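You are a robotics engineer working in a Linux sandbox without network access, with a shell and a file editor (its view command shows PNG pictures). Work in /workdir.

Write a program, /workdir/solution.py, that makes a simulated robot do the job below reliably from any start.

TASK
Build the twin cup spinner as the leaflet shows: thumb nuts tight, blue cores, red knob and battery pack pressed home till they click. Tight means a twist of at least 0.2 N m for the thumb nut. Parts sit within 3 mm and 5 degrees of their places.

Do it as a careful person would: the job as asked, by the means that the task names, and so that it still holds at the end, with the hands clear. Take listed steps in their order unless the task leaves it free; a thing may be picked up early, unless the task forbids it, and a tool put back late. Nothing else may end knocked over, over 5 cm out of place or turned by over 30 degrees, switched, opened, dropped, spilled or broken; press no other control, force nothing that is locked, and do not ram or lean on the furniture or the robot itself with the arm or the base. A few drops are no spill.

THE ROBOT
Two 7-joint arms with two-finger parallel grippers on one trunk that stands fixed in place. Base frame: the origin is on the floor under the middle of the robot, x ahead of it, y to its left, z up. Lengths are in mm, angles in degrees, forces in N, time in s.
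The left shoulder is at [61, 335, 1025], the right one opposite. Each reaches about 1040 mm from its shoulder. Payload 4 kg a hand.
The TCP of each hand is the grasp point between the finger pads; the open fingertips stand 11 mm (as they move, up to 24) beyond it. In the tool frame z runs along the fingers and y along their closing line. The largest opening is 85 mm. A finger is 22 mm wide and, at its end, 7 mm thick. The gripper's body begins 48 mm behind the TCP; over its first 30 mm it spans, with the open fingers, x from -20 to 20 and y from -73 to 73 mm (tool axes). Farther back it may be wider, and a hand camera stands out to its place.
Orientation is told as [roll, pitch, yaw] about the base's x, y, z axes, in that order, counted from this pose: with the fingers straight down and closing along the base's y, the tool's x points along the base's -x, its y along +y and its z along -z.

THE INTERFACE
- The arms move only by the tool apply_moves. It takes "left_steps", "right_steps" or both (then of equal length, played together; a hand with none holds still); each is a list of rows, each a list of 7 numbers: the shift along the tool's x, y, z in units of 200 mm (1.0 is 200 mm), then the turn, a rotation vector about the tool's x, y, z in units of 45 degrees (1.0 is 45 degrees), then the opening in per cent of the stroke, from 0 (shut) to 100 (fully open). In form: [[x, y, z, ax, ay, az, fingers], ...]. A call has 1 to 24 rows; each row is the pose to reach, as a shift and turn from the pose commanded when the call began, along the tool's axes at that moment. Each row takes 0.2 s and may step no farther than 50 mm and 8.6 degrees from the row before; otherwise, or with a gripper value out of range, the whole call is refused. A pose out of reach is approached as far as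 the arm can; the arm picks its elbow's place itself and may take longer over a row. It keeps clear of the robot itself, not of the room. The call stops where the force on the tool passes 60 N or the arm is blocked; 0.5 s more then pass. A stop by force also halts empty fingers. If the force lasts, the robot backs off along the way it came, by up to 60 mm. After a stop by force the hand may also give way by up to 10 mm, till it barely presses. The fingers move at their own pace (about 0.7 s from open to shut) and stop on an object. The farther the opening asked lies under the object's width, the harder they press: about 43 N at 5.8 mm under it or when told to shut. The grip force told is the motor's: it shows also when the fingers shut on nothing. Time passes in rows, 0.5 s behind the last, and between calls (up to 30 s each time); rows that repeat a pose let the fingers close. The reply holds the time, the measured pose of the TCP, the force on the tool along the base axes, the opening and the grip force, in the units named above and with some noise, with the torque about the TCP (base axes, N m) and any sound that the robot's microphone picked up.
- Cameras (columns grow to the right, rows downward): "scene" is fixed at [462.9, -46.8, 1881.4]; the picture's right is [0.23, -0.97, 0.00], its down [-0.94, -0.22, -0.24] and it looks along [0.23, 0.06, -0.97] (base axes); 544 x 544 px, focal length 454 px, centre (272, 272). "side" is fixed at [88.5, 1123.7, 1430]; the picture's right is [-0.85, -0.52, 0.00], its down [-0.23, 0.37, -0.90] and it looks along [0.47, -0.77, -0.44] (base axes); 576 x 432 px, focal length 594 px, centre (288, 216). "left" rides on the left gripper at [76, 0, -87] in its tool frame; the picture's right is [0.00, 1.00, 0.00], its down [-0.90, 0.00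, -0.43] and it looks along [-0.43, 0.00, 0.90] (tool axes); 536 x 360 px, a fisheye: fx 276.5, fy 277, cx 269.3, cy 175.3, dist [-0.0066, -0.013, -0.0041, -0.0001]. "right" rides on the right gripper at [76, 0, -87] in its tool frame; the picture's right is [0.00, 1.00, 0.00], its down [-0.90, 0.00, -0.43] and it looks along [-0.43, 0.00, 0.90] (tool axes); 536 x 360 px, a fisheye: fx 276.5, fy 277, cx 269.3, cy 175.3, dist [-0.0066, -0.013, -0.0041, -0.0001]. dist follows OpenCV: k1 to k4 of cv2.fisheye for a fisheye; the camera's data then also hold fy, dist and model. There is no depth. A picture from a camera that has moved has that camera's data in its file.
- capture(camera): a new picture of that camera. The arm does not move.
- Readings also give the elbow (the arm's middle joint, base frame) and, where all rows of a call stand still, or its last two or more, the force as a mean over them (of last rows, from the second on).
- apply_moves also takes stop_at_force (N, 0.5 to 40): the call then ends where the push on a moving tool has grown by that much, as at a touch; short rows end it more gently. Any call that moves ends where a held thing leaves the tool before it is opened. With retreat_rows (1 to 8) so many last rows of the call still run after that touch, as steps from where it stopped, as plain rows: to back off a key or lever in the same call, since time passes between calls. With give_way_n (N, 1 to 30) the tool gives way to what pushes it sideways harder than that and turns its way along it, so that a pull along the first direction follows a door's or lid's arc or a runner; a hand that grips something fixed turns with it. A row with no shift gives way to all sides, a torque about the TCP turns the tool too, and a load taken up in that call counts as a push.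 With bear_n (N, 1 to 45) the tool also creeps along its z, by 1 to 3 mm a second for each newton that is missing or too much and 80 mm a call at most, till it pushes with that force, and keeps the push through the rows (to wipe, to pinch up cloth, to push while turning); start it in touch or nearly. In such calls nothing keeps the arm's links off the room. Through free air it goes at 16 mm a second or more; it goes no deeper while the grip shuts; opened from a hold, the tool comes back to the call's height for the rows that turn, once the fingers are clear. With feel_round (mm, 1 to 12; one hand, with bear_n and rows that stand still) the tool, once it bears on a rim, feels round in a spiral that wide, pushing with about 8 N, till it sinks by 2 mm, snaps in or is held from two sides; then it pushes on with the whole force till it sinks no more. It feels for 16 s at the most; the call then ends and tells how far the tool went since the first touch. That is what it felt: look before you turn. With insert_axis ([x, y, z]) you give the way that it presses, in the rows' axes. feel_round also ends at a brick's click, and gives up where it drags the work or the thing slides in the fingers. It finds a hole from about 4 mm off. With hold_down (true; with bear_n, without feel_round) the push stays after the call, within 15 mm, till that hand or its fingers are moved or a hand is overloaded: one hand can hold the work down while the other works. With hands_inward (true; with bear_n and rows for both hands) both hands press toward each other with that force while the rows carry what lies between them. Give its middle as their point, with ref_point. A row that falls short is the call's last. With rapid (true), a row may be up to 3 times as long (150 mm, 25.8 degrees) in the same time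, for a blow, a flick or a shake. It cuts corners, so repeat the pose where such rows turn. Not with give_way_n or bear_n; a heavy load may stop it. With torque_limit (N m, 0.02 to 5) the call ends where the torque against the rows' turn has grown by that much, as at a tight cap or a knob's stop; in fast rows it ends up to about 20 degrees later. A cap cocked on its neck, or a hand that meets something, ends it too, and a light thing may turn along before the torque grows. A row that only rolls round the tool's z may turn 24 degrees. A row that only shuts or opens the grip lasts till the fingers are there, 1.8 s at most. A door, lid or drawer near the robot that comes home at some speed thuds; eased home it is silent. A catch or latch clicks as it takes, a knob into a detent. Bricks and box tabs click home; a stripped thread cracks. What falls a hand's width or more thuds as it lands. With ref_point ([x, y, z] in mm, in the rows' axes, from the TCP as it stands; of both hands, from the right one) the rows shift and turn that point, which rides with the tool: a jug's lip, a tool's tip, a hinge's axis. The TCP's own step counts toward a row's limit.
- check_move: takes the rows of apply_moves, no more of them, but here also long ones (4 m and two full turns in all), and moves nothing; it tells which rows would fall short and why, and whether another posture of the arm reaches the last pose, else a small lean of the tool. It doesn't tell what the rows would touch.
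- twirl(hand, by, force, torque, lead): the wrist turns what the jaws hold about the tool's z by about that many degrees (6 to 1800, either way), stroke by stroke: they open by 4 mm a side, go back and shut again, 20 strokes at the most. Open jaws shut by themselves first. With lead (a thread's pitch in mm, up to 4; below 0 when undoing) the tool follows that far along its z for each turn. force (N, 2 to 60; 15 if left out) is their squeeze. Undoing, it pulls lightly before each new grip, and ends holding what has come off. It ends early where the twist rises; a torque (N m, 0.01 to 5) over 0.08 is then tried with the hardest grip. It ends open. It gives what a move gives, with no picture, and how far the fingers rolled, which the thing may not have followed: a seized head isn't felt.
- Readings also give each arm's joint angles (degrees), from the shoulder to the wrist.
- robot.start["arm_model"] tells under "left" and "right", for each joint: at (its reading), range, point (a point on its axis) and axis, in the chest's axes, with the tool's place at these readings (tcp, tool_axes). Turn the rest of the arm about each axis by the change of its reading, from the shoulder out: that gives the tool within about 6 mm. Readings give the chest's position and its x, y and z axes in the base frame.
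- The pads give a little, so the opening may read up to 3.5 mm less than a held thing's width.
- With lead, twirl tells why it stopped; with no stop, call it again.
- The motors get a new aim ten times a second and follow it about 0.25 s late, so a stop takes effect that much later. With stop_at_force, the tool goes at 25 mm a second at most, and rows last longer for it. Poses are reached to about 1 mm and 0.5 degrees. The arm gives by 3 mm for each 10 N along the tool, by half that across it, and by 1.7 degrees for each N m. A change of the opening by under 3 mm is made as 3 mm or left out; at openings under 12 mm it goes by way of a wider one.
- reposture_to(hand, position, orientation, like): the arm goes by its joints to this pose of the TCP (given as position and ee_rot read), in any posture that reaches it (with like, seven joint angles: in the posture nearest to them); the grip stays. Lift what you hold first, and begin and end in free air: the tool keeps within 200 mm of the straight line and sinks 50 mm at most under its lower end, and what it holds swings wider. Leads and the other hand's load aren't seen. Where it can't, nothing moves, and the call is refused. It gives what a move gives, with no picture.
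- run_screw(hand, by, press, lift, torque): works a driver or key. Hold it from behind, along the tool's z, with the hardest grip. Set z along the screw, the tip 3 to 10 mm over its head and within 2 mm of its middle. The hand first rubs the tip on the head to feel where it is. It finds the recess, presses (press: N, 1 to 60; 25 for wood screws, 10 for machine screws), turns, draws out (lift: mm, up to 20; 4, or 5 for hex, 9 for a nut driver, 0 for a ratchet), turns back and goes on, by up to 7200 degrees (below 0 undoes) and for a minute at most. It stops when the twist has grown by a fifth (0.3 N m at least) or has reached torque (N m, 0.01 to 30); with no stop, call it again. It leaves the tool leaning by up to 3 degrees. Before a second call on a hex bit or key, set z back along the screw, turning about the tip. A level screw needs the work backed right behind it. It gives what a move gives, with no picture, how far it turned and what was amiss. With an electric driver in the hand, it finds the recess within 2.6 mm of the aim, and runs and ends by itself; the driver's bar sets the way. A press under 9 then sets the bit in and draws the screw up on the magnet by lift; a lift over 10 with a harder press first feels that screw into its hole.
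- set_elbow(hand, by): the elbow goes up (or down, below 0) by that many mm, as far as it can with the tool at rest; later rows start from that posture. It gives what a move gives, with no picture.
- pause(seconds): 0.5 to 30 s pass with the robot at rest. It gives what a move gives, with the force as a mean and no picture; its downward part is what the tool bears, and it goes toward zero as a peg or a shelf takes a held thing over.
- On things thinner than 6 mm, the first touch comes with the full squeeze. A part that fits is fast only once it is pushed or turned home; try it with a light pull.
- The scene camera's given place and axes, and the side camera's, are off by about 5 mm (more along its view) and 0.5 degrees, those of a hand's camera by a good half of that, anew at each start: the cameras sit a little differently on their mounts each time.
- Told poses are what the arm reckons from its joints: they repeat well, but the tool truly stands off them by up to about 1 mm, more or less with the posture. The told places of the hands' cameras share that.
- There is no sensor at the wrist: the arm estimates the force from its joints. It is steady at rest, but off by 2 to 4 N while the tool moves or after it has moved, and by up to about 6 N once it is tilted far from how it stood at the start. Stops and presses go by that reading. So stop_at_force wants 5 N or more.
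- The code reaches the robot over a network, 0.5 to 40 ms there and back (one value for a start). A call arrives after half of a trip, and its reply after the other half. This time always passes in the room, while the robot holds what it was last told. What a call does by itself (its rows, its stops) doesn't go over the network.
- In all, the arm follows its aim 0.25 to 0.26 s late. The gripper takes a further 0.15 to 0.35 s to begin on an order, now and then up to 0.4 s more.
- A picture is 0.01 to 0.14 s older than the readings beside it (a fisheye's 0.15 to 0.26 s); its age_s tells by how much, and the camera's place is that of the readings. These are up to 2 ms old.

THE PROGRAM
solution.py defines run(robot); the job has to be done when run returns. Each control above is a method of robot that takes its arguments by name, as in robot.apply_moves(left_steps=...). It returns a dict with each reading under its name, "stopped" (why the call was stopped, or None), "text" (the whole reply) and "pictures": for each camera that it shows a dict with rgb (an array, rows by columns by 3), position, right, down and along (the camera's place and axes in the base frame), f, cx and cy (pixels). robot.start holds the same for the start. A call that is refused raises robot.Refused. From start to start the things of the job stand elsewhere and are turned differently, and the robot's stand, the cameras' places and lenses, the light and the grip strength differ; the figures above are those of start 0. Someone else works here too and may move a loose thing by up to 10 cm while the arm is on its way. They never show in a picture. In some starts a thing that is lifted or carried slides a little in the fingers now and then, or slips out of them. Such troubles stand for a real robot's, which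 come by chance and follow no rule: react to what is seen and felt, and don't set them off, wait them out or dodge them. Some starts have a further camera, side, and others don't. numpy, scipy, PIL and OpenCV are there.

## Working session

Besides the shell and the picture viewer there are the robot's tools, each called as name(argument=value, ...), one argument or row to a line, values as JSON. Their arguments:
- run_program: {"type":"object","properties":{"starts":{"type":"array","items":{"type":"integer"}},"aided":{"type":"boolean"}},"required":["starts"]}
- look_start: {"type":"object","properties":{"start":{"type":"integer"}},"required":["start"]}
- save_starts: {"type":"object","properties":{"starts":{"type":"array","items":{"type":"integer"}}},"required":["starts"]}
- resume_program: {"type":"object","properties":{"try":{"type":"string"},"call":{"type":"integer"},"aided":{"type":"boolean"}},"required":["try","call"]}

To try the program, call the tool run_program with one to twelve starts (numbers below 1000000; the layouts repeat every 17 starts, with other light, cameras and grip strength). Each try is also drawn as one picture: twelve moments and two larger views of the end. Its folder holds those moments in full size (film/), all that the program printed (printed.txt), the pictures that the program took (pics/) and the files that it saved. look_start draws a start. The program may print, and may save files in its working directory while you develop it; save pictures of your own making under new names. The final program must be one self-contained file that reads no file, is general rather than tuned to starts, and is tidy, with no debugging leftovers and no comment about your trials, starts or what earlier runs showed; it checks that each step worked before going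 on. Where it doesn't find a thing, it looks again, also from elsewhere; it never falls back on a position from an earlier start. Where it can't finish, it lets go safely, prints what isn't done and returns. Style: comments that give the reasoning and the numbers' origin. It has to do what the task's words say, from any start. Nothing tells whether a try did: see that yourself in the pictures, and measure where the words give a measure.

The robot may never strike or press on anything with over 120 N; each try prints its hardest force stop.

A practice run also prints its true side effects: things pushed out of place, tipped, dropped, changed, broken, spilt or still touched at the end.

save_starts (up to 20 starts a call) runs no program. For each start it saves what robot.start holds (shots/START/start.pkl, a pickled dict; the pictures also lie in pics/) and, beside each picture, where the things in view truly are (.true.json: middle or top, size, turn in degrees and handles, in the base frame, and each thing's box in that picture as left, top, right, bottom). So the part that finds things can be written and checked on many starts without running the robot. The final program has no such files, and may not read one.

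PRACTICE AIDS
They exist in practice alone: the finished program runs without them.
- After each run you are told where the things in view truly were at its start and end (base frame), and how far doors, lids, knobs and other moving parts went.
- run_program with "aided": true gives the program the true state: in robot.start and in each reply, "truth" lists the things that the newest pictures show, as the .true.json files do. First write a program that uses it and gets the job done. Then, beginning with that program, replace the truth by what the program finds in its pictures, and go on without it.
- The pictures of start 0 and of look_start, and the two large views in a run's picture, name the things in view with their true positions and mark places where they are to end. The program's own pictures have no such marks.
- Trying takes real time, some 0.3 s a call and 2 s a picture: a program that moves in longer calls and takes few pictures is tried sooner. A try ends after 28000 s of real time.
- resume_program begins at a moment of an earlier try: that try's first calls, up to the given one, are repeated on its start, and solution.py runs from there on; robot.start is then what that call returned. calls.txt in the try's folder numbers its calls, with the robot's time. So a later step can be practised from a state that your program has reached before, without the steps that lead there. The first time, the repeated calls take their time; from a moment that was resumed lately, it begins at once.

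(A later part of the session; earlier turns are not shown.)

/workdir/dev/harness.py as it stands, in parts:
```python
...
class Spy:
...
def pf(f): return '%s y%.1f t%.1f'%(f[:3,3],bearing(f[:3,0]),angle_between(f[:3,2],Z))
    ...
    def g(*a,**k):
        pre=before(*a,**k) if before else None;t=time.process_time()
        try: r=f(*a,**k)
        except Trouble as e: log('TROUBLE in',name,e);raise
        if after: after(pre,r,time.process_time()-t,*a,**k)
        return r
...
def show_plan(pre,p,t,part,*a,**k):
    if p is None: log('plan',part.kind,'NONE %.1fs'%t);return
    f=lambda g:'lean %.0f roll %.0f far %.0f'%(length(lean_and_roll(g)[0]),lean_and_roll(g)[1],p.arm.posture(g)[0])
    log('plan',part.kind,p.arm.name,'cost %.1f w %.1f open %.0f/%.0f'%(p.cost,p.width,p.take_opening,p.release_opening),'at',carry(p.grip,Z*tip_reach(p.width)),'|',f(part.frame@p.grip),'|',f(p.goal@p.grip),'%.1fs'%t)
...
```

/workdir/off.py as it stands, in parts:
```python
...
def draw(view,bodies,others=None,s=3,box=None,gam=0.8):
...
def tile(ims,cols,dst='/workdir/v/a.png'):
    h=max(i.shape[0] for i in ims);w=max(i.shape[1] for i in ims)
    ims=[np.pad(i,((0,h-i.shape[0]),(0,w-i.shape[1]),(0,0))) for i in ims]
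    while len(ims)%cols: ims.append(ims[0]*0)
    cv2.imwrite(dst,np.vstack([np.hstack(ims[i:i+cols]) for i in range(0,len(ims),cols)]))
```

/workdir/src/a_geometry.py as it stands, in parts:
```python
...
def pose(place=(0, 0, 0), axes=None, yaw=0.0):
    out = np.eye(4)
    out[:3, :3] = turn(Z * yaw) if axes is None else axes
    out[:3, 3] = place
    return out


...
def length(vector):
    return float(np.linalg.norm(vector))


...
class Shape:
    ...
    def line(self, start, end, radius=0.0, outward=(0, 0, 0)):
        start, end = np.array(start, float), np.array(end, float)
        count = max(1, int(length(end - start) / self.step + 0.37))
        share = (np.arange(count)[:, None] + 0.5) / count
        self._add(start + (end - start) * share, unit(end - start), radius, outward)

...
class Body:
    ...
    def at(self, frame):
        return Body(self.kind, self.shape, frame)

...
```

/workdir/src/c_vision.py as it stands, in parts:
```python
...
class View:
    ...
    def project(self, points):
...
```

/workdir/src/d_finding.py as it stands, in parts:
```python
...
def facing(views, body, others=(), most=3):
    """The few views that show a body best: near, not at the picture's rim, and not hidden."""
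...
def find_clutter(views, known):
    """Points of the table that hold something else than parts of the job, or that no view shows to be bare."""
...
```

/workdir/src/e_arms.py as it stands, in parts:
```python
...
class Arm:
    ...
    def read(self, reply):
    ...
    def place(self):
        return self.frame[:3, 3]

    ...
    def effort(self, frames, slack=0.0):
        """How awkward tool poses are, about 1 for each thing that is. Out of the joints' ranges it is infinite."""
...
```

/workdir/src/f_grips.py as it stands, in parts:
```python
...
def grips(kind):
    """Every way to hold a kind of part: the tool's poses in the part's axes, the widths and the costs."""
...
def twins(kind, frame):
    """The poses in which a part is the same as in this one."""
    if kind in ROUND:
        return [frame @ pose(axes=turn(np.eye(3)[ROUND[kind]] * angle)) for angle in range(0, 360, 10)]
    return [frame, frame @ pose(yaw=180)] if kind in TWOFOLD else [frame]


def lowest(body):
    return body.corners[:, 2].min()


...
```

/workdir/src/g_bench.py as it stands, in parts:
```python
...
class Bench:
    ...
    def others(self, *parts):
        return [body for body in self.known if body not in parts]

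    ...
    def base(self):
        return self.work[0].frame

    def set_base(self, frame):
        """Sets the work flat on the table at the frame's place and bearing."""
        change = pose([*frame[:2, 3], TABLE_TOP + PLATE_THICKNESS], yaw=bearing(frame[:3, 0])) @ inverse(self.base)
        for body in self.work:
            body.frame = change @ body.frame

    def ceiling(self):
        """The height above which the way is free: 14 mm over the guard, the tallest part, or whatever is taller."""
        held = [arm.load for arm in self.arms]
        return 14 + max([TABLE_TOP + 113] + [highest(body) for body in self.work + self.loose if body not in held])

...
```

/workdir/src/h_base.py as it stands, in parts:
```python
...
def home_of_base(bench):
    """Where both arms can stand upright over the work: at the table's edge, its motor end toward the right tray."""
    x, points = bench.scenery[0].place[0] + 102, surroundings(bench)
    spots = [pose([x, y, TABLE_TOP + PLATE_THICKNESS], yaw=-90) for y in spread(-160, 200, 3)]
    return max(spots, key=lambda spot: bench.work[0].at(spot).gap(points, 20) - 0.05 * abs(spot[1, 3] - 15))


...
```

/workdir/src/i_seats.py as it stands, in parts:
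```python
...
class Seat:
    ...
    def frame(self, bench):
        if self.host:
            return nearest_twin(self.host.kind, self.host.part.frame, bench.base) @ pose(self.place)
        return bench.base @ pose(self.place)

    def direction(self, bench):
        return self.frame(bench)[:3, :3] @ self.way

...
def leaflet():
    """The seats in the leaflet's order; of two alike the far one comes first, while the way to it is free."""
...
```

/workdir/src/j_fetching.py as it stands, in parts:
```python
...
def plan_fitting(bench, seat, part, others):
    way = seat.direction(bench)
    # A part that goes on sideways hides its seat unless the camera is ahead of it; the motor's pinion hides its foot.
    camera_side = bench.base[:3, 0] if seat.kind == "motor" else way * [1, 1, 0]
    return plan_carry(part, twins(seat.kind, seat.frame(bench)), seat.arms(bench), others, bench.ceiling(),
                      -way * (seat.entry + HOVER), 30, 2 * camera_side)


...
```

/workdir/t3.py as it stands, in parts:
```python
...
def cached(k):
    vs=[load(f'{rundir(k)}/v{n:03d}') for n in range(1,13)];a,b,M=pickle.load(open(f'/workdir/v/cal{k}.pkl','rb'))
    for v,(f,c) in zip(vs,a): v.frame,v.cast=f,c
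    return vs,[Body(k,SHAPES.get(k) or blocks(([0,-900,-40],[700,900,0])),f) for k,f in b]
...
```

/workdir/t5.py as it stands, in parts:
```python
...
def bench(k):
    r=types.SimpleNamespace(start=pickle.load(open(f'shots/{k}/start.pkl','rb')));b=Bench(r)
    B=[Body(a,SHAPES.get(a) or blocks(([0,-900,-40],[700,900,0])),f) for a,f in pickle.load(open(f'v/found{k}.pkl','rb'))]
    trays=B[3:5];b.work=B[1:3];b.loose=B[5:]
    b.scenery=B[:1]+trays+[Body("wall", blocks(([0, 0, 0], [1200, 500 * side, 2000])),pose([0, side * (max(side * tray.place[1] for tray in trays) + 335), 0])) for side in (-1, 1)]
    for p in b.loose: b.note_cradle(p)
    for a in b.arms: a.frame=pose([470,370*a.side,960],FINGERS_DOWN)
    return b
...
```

```bash
cd /workdir && cat v/o1.txt v/o2.txt | cut -c1-200; cat t5.py; top -bn1 | head -12
```

```text
== 0 home y 29
bar [guard->[ 780. -468.  740.] r c0.8 w13 10/-0 10/-0] [ r c2.4 w14 0/-0 0/0] 3s
battery [battery->[ 696. -192.  748.] l c10.1 w48 45/-92 45/180] [ r c1.1 w48 0/-0 0/90] 6s
== 1 home y -28
bar [guard->[ 770. -540.  740.] r c1.3 w13 15/1 15/-30] [ r c3.3 w14 5/1 5/0] 2s
== 2 home y -4
bar [guard->[ 794. -144.  740.] r c1.2 w13 15/3 15/30] [ r c2.5 w14 0/3 0/0] 2s
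nut TROUBLE no grip on the nut serves 63s
battery [knob->[ 689. -504.  740.] r c1.4 w25 0/67 0/50] [motor->[791. -20. 740.] r c3.0 w42 20/-90 20/30] [battery->[ 735. -252.  748.] r c8.6 w48 40/-78 50/90] [ r c0.8 w48 0/90 0/90] 30s
== 3 home y 80
bar [guard->[ 817. -396.  740.] r c1.2 w13 15/-4 15/-0] [ r c3.3 w14 5/-3 5/0] 3s
battery [battery->[ 591. -444.  764.] r c10.9 w40 50/113 40/-90] [battery->[ 630. -464.  756.] r c9.9 w40 40/-90 50/180] [battery->[ 647. -478.  764.] r c9.3 w40 50/180 40/-120] [battery->[723. -48. 7
== 4 home y -10
bar [guard->[ 770. -540.  740.] r c1.3 w13 15/-0 15/-30] [ r c3.3 w14 5/0 5/0] 2s
nut [ r c5.5 w25 22/-25 30/-10] 2s
== 5 home y 125
bar [knob->[ 630. -384.  740.] r c1.8 w25 0/82 0/60] [motor->[ 735. -424.  740.] r c2.2 w42 0/1 0/-0] [guard->[793.  36. 740.] r c4.5 w13 30/-0 30/60] TROUBLE no grip on the bar serves 74s
battery [battery->[ 594. -204.  748.] r c7.5 w48 32/11 45/-90] [ r c1.3 w48 0/90 0/90] 4s
== 6 home y -13
bar [guard->[ 794. -540.  740.] r c1.8 w13 20/-2 20/-30] [ r c3.3 w14 5/-2 5/0] 2s
battery [battery->[ 747. -228.  748.] r c8.2 w48 40/-148 50/90] [ r c0.8 w48 0/90 0/90] 3s
== 7 home y 74
bar [guard->[ 817. -396.  740.] r c1.2 w13 15/-0 15/-0] [ r c3.3 w14 5/-0 5/0] 2s
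battery [battery->[ 712. -144.  748.] l c7.6 w48 45/-96 45/180] [ r c1.1 w48 0/-0 0/90] 5s
== 9 home y 131
bar [guard->[ 770. -336.  740.] r c0.8 w13 10/-0 10/-0] [bar->[ 758. -432.  740.] r c3.2 w14 5/-0 5/-0] [guard->[793.  36. 740.] r c4.6 w13 30/-0 30/60] TROUBLE no grip on the bar serves 104s
nut [ l c7.2 w25 21/27 30/-120] 1s
battery [battery->[ 630. -204.  748.] l c7.2 w48 50/-175 40/-90] [ r c0.7 w48 0/90 0/90] 4s
== 10 home y 125
bar [battery->[ 660. -384.  740.] r c1.1 w48 5/-90 5/-90] [guard->[ 840. -360.  740.] r c2.7 w13 25/-0 25/30] [motor->[784. -24. 740.] r c2.4 w42 20/57 20/0] TROUBLE no grip on the bar serves 67s
== 11 home y 14
bar [guard->[ 782. -540.  740.] r c1.3 w13 15/-0 15/-30] [ r c3.3 w14 5/0 5/0] 2s
battery [battery->[ 764. -250.  772.] r c8.7 w40 50/-130 40/60] [battery->[ 735. -144.  740.] r c7.2 w32 50/150 40/90] [ r c1.4 w48 0/0 0/90] 15s
== 12 home y -7
bar [guard->[ 782. -528.  740.] r c1.2 w13 15/3 15/-0] [ r c3.3 w14 5/3 5/0] 2s
battery [motor->[ 756. -152.  740.] r c1.5 w42 10/-51 10/30] TROUBLE no grip on the battery serves 16s
== 13 home y 29
bar [guard->[ 828. -444.  740.] r c1.7 w13 20/7 20/-0] [ r c3.3 w14 5/7 5/0] 3s
battery [motor->[ 636. -504.  740.] r c1.4 w42 5/-83 5/0] [knob->[ 747. -540.  740.] r c3.5 w25 10/45 10/90] TROUBLE no grip on the battery serves 35s
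== 14 home y 83
bar [guard->[ 817. -396.  740.] r c1.2 w13 15/-2 15/-0] [ r c3.3 w14 5/-2 5/0] 2s
battery [battery->[ 712. -144.  748.] l c7.7 w48 50/-94 40/180] [ r c1.0 w48 0/-0 0/90] 7s
== 15 home y 77
bar [guard->[ 756. -408.  740.] r c0.8 w13 10/-0 10/-0] [ r c3.3 w14 5/-0 5/0] 2s
battery [battery->[ 596. -468.  764.] r c9.5 w40 23/88 50/-90] [battery->[ 590. -497.  756.] r c8.8 w40 45/-90 45/150] [battery->[ 608. -492.  764.] r c9.6 w40 45/150 45/-90] [battery->[ 708. -144.  7
== 16 home y 86
bar [guard->[ 805. -384.  740.] r c1.2 w13 15/-2 15/-0] [ r c2.3 w14 0/-2 0/0] 2s
# offline planning on the surveyed layouts
from t3 import *
import types
exec(open('dev/harness.py').read())
def log(*a): print(*a,flush=True)
def bench(k):
    r=types.SimpleNamespace(start=pickle.load(open(f'shots/{k}/start.pkl','rb')));b=Bench(r)
    B=[Body(a,SHAPES.get(a) or blocks(([0,-900,-40],[700,900,0])),f) for a,f in pickle.load(open(f'v/found{k}.pkl','rb'))]
    trays=B[3:5];b.work=B[1:3];b.loose=B[5:]
    b.scenery=B[:1]+trays+[Body("wall", blocks(([0, 0, 0], [1200, 500 * side, 2000])),pose([0, side * (max(side * tray.place[1] for tray in trays) + 335), 0])) for side in (-1, 1)]
    for p in b.loose: b.note_cradle(p)
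    for a in b.arms: a.frame=pose([470,370*a.side,960],FINGERS_DOWN)
    return b
if __name__=='__main__':
  for k in map(int,sys.argv[1:]):
    b=bench(k);h=home_of_base(b);print(k,pf(b.base),'gap %.0f'%b.work[0].at(h).gap(surroundings(b)),end=' ');plan_base_grips(b,base_path(b,h))
top - 06:31:41 up  6:05,  0 users,  load average: 1.90, 1.78, 1.05
Tasks: 85 total, 2 running, 83 sleep, 0 d-sleep, 0 stopped, 0 zombie
%Cpu(s): 50.0 us,  2.4 sy,  0.0 ni, 47.6 id,  0.0 wa,  0.0 hi,  0.0 si,  0.0 st 
MiB Mem :   3984.7 total,   3480.4 free,    442.9 used,    285.2 buff/cache     
MiB Swap:      0.0 total,      0.0 free,      0.0 used.   3541.9 avail Mem 

  PID USER      PR  NI    VIRT    RES    SHR S  %CPU  %MEM     TIME+ COMMAND
 6311 agent     20   0  473044 169508  47456 R  98.8   4.2   9:55.60 python3.13
    1 root      10 -10   66612  13800   9976 S   0.0   0.3   1:01.54 process_a+
    2 root      20   0       0      0      0 S   0.0   0.0   0:00.00 kthreadd
    3 root      20   0       0      0      0 S   0.0   0.0   0:00.00 pool_work+
    4 root       0 -20       0      0      0 I   0.0   0.0   0:00.00 kworker/R+
```

```bash
cd /workdir && cat v/o1.txt | tail -3 | cut -c1-300; kill -- -$(cat /tmp/bash_jobs.1000/e2ff62a45488/pid); cat > t8.py <<'EOF'
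# plan view of a layout: t8.py k ...
from t5 import *
def plan_view(b,extra=(),s=1.0):
    im=np.full((int(520*s),int(1400*s),3),235,np.uint8)
    P=lambda p:np.int32(np.stack([(700-p[...,1])*s,(980-p[...,0])*s],-1))
    col=dict(tray=(120,170,200),plate=(255,255,255),cradle=(60,110,150),core=(220,90,40),pan=(180,100,230),guard=(200,60,140),block=(120,130,20),motor=(120,130,20),arbor=(200,200,200),gear=(30,200,230),nut=(30,170,200),bar=(30,30,30),battery=(70,70,70),knob=(30,30,220))
    for x in list(b.known)+list(extra):
        if x.kind=='table': cv2.line(im,(0,int((980-x.place[0])*s)),(im.shape[1],int((980-x.place[0])*s)),(0,0,0));continue
        if x.kind=='base': continue
        cv2.fillConvexPoly(im,cv2.convexHull(P(x.corners)),col.get(x.kind,(150,150,150)))
    for p in b.clutter: cv2.circle(im,tuple(map(int,P(p))),1,(0,0,255),-1)
    for y in range(-600,601,100): cv2.putText(im,str(y),(int((700-y)*s)-12,im.shape[0]-4),0,.35,(0,0,0))
    for x in range(500,951,100): cv2.putText(im,str(x),(2,int((980-x)*s)),0,.35,(0,0,0))
    return im
if __name__=='__main__':
    ims=[]
    for k in map(int,sys.argv[1:]):
        b=bench(k);vs,_=cached(k);b.clutter=find_clutter(vs,b.known);im=plan_view(b,s=.6);cv2.putText(im,str(k),(40,20),0,.6,(0,0,0));ims.append(im)
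    tile(ims,2)
EOF
OMP_NUM_THREADS=1 python3 t8.py 2 5 8 9 10 12 13 3
```

```text
== 7 home y 74
bar [guard->[ 817. -396.  740.] r c1.2 w13 15/-0 15/-0] [ r c3.3 w14 5/-0 5/0] 2s
battery [battery->[ 712. -144.  748.] l c7.6 w48 45/-96 45/180] [ r c1.1 w48 0/-0 0/90] 5s
```

View /workdir/v/a.png

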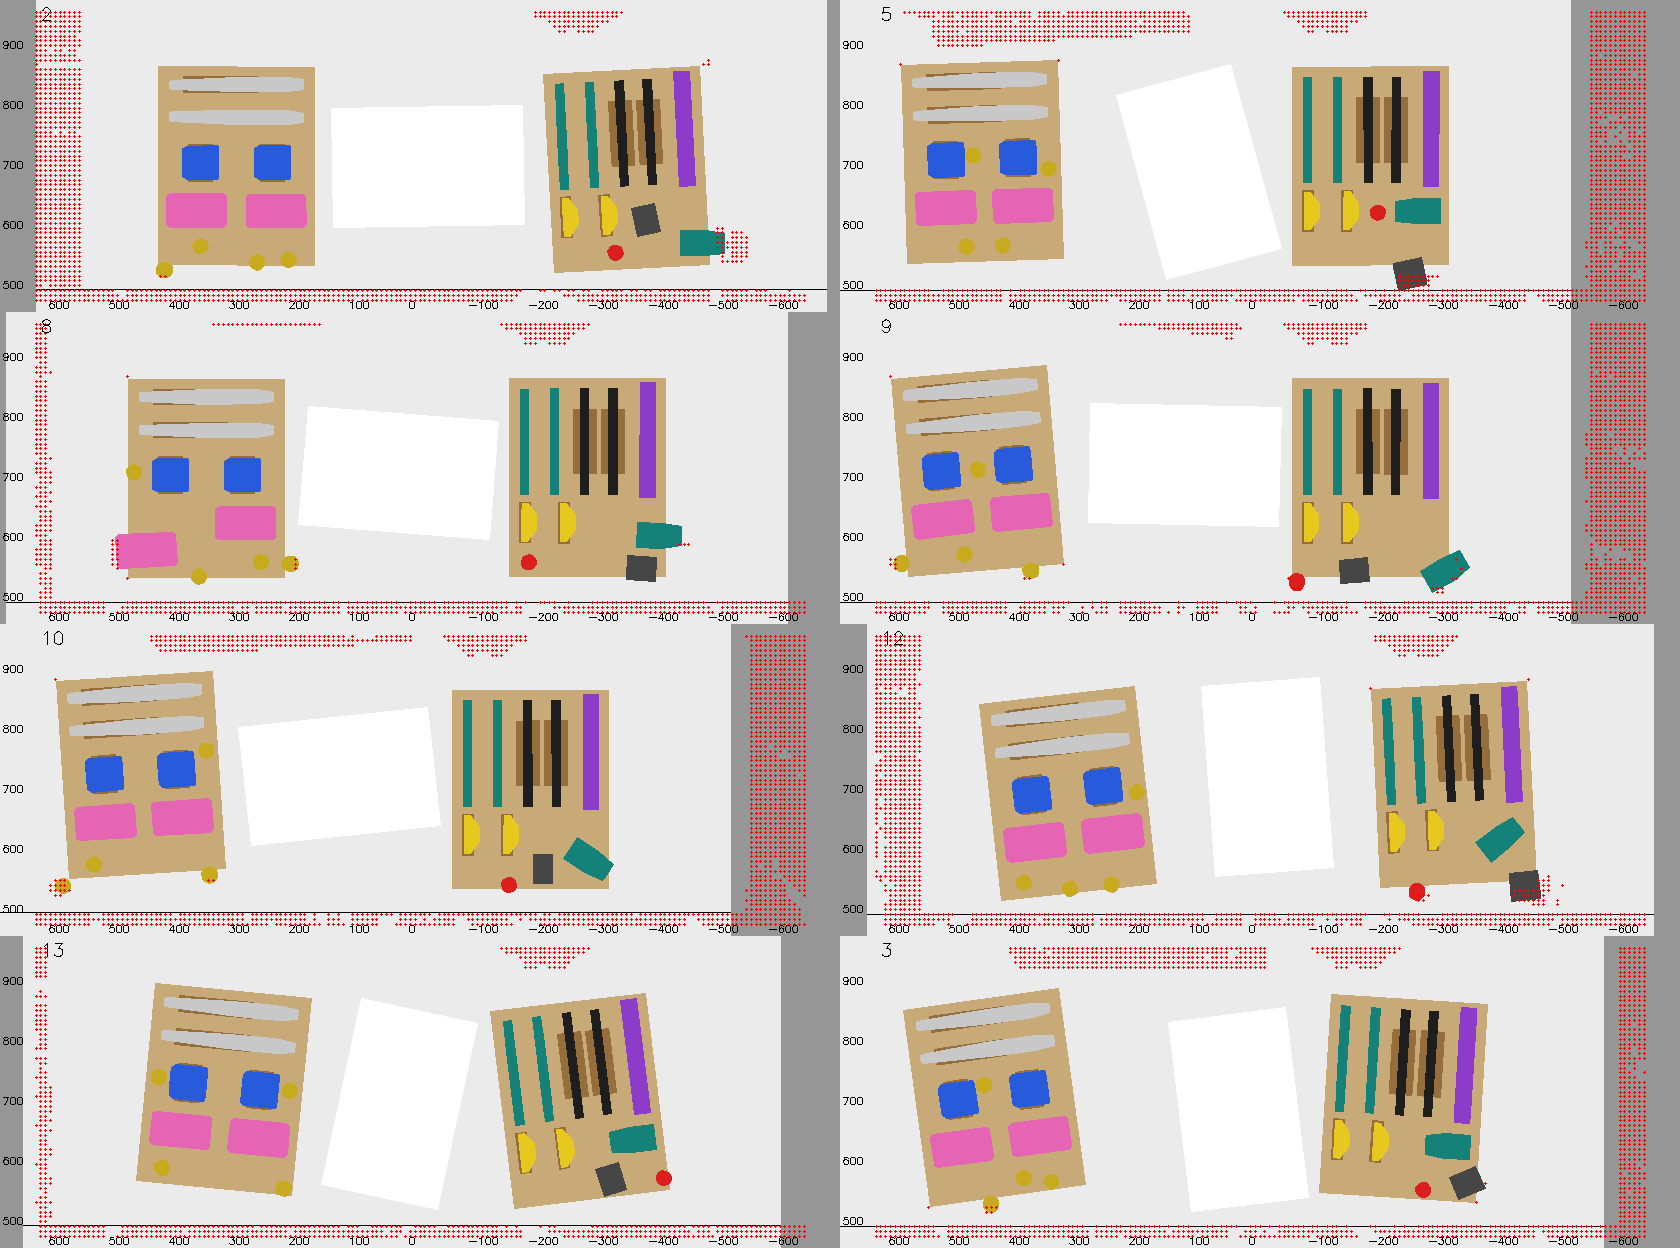

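```bash
cd /workdir && cat > t9.py <<'EOF'
# dry run up to a seat, then verbose: t9.py k seat_index
from t8 import *
import t5
def upto(k,n,quiet=True):
    b=bench(k);vs,_=cached(k);b.clutter=find_clutter(vs,b.known);b.set_base(home_of_base(b));S=leaflet()
    for s in S[:n]:
        c=[p for p in b.loose if p.kind==s.kind]
        part=min(c,key=lambda p:length(p.place-b.base[:3,3]));part.frame=s.frame(b);b.loose.remove(part);b.work.append(part);s.part=part
    return b,S
def why(b,s,part):
    way=s.direction(b);frames,widths,costs=grips(part.kind);keep=(part.frame@frames)[:,2,2]<-0.6;frames=frames[keep]
    goals=np.array(twins(s.kind,s.frame(b)));takes,sets=part.frame@frames,goals[:,None]@frames;ce=b.ceiling()
    for a in b.arms:
        t=np.isfinite(a.effort(takes));t2=np.isfinite(a.effort(pose(Z*(ce-lowest(part)))@takes,7));g=np.isfinite(a.effort(sets));g2=np.isfinite(a.effort(pose(Z*(ce-lowest(part.at(goals[0]))))@sets,7));l=-sets[...,2,2]>=np.cos(np.radians(30))
        print(a.name,'take',t.sum(),(t&t2).sum(),'set',g.sum(),(g&g2).sum(),(g&g2&l).sum(),'both',(t&t2&g&g2&l).sum())
if __name__=='__main__':
    k,n=map(int,sys.argv[1:3]);b,S=upto(k,n);s=S[n]
    for p in b.loose:
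        if p.kind==s.kind: print(pf(p.frame));why(b,s,p);plan_fitting(b,s,p,b.others(p));plan_fitting(b,s,p,b.scenery+b.work)
EOF
export OMP_NUM_THREADS=1; python3 t9.py 5 6; python3 t9.py 5 7;  python3 t9.py 2 11; python3 t9.py 2 10;python3 t9.py 2 8; python3 t9.py 8 0;  python3 t9.py 8 1
```

```text
[ 763.7  -180.27  757.26] y90.3 t0.0
left take 18 18 set 84 82 64 both 0
right take 21 18 set 108 108 60 both 12
[ 763.58 -226.7   758.13] y-90.2 t0.0
left take 0 0 set 84 82 64 both 0
right take 24 15 set 108 108 60 both 12
[ 763.58 -226.7   758.13] y-90.2 t0.0
left take 0 0 set 132 132 96 both 0
right take 24 15 set 144 144 96 both 18
[523.76 425.87 758.78] y91.6 t137.1
left take 318 246 set 0 0 0 both 0
right take 6 6 set 0 0 0 both 0
[569.5  365.83 748.07] y132.2 t0.0
left take 802 775 set 13788 13392 7188 both 5333
right take 39 39 set 21816 21384 13721 both 0
[523.76 425.87 758.78] y91.6 t137.1
left take 318 246 set 0 0 0 both 0
right take 6 6 set 0 0 0 both 0
[542.68 271.41 748.05] y-44.1 t0.0
left take 789 761 set 21420 20952 13424 both 10165
right take 171 141 set 15444 15012 8103 both 861
[569.5  365.83 748.07] y132.2 t0.0
left take 802 775 set 21420 20952 13424 both 10392
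right take 39 39 set 15444 15012 8103 both 0
[523.76 425.87 758.78] y91.6 t137.1
left take 318 246 set 0 0 0 both 0
right take 6 6 set 0 0 0 both 0
[546.25 219.14 748.  ] y-34.7 t0.0
left take 806 771 set 21420 20952 13424 both 10213
right take 273 240 set 15444 15012 8103 both 1842
[628.01 290.28 748.14] y-90.0 t0.0
left take 450 435 set 860 818 516 both 447
right take 66 54 set 528 492 225 both 0
[582.99 455.85 747.93] y-87.0 t0.0
left take 443 428 set 860 818 516 both 448
right take 0 0 set 528 492 225 both 0
[582.99 455.85 747.93] y-87.0 t0.0
left take 443 428 set 942 906 558 both 478
right take 0 0 set 732 696 429 both 0
```

```bash
cd /workdir && python3 - <<'EOF'
import re
s=open('t9.py').read()
s=s.replace("plan_fitting(b,s,p,b.others(p));plan_fitting(b,s,p,b.scenery+b.work)","show_plan(0,plan_fitting(b,s,p,b.others(p)),0,p);show_plan(0,plan_fitting(b,s,p,b.scenery+b.work),0,p)")
open('t9.py','w').write(s)
EOF
export OMP_NUM_THREADS=1; python3 t9.py 5 6; python3 t9.py 5 7; python3 t9.py 8 0; cat > /tmp/v1.py <<'EOF'
from t8 import *
k=int(sys.argv[1]);kind=sys.argv[2];n=int(sys.argv[3]) if len(sys.argv)>3 else None
b=bench(k);vs,_=cached(k);ims=[]
P=[p for p in b.loose if p.kind==kind]
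for p in P if n is None else [P[n]]:
    print(pf(p.frame))
    for v in facing(vs,p,b.known):
        c=v.project(p.centre);r=p.radius*277/length(p.centre-v.place)+10;s=140/r
        for B in ([],[p]): ims.append(draw(v,B,b.known,s,(c[0]-r,c[1]-r,c[0]+r,c[1]+r)))
tile(ims,6)
EOF
PYTHONPATH=. python3 /tmp/v1.py 2 nut
```

```text
[ 763.7  -180.27  757.26] y90.3 t0.0
left take 18 18 set 84 82 64 both 0
right take 21 18 set 108 108 60 both 12
plan bar NONE 0.0s
plan bar NONE 0.0s
[ 763.58 -226.7   758.13] y-90.2 t0.0
left take 0 0 set 84 82 64 both 0
right take 24 15 set 108 108 60 both 12
plan bar NONE 0.0s
plan bar NONE 0.0s
[ 763.58 -226.7   758.13] y-90.2 t0.0
left take 0 0 set 132 132 96 both 0
right take 24 15 set 144 144 96 both 18
plan bar NONE 0.0s
plan bar right cost 3.3 w 13.9 open 28/22 at [0.   0.17 1.86] | lean 5 roll -0 far 686 | lean 5 roll 0 far 668 0.0s
[628.01 290.28 748.14] y-90.0 t0.0
left take 450 435 set 860 818 516 both 447
right take 66 54 set 528 492 225 both 0
plan pan left cost 3.0 w 2.5 open 16/13 at [-49.  -0.   7.] | lean 0 roll 0 far 570 | lean 0 roll 0 far 607 0.0s
plan pan left cost 1.9 w 55.6 open 63/64 at [-0.  0.  7.] | lean 0 roll -90 far 572 | lean 0 roll -90 far 621 0.0s
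[582.99 455.85 747.93] y-87.0 t0.0
left take 443 428 set 860 818 516 both 448
right take 0 0 set 528 492 225 both 0
plan pan left cost 1.2 w 55.6 open 70/64 at [-0.  0.  7.] | lean 0 roll -87 far 539 | lean 0 roll -90 far 621 0.0s
plan pan left cost 1.2 w 55.6 open 70/64 at [-0.  0.  7.] | lean 0 roll -87 far 539 | lean 0 roll -90 far 621 0.0sTraceback (most recent call last):
  File "/tmp/v1.py", line 1, in <module>
    from t8 import *
  File "/workdir/t8.py", line 2, in <module>
    from t5 import *
  File "/workdir/t5.py", line 2, in <module>
    from t3 import *
  File "/workdir/t3.py", line 1, in <module>
    from off import *
  File "/workdir/off.py", line 3, in <module>
    for f in sorted(glob.glob('/workdir/src/[a-y]_*.py')): exec(compile(open(f).read(),f,'exec'))
                                                           ~~~~^^^^^^^^^^^^^^^^^^^^^^^^^^^^^^^^^^
  File "/workdir/src/a_geometry.py", line 5, in <module>
    import cv2
ModuleNotFoundError: No module named 'cv2'
```

View /workdir/v/a.png

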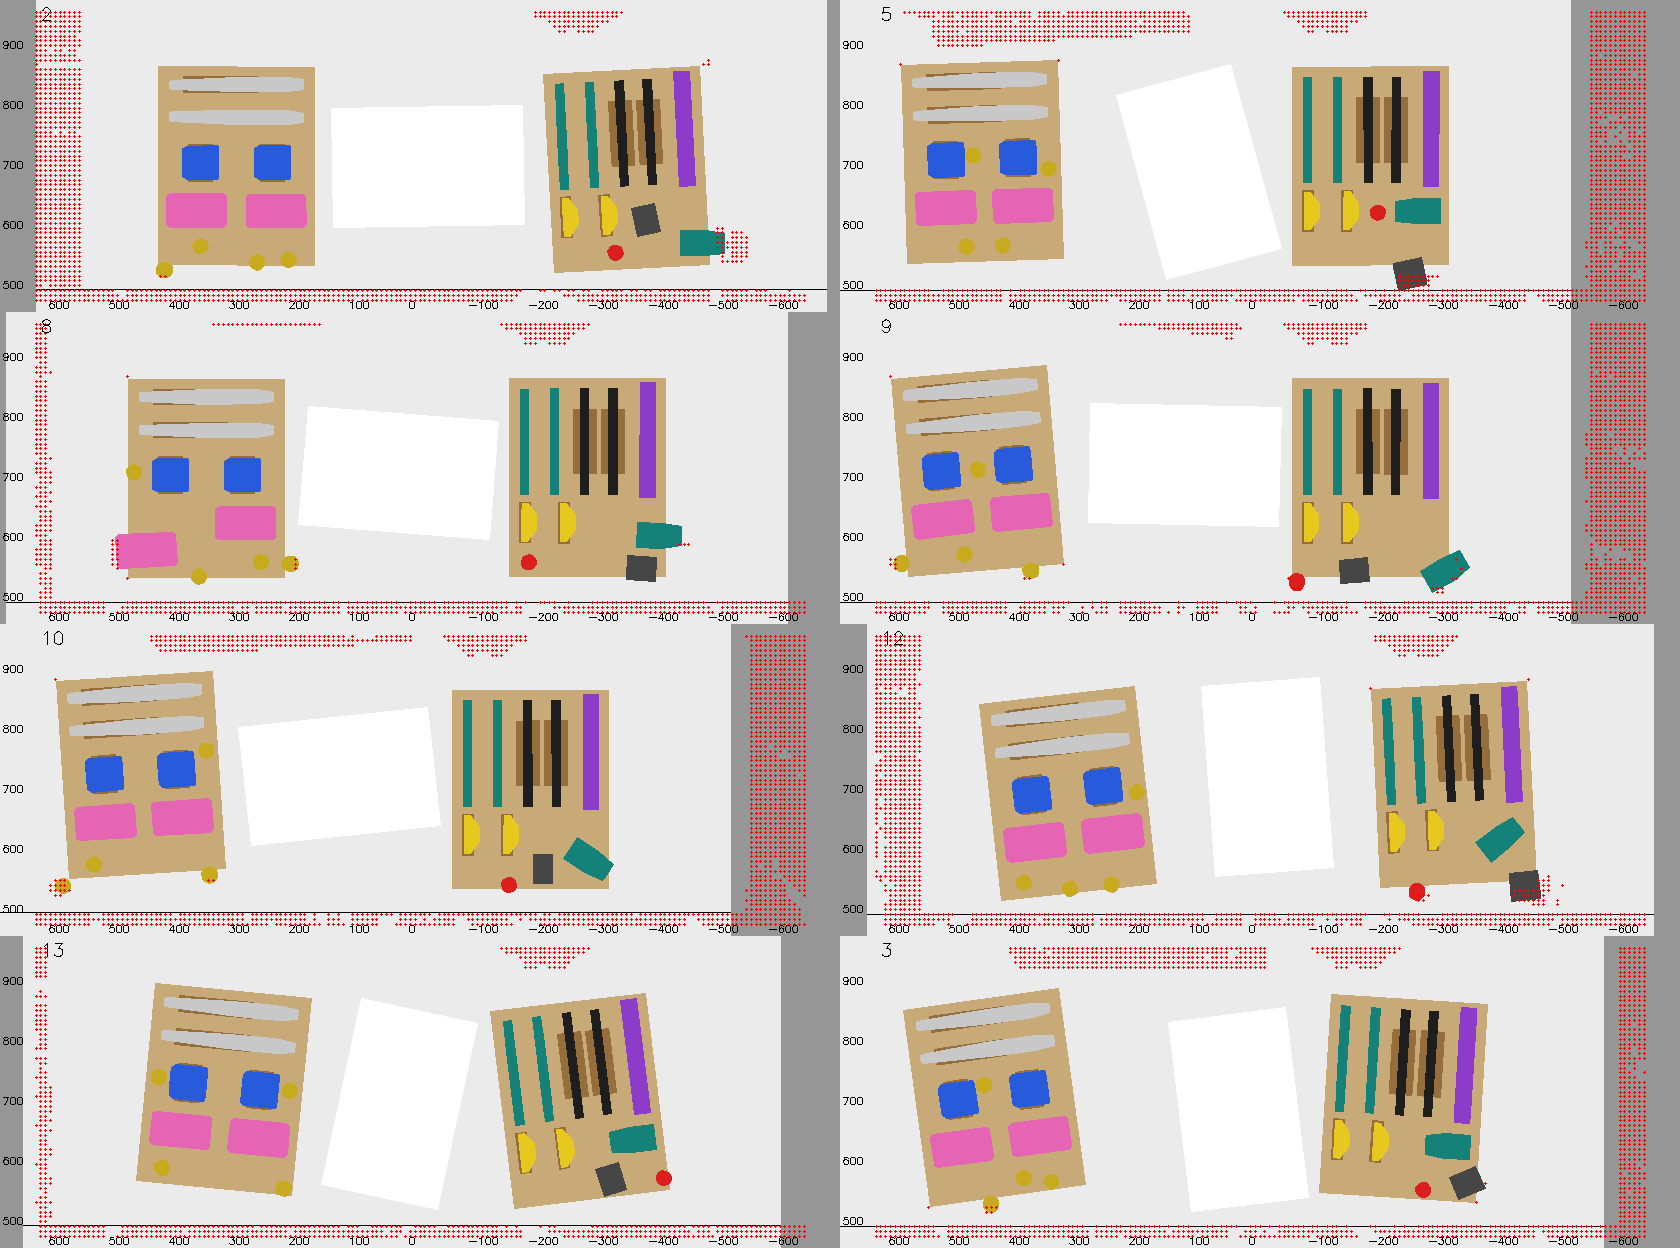

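```bash
cd /workdir && cp /tmp/v1.py t10.py && export OMP_NUM_THREADS=1 && python3 t10.py 2 nut
```

```text
[542.68 271.41 748.05] y-44.1 t0.0
[569.5  365.83 748.07] y132.2 t0.0
[523.76 425.87 758.78] y91.6 t137.1
[546.25 219.14 748.  ] y-34.7 t0.0
```

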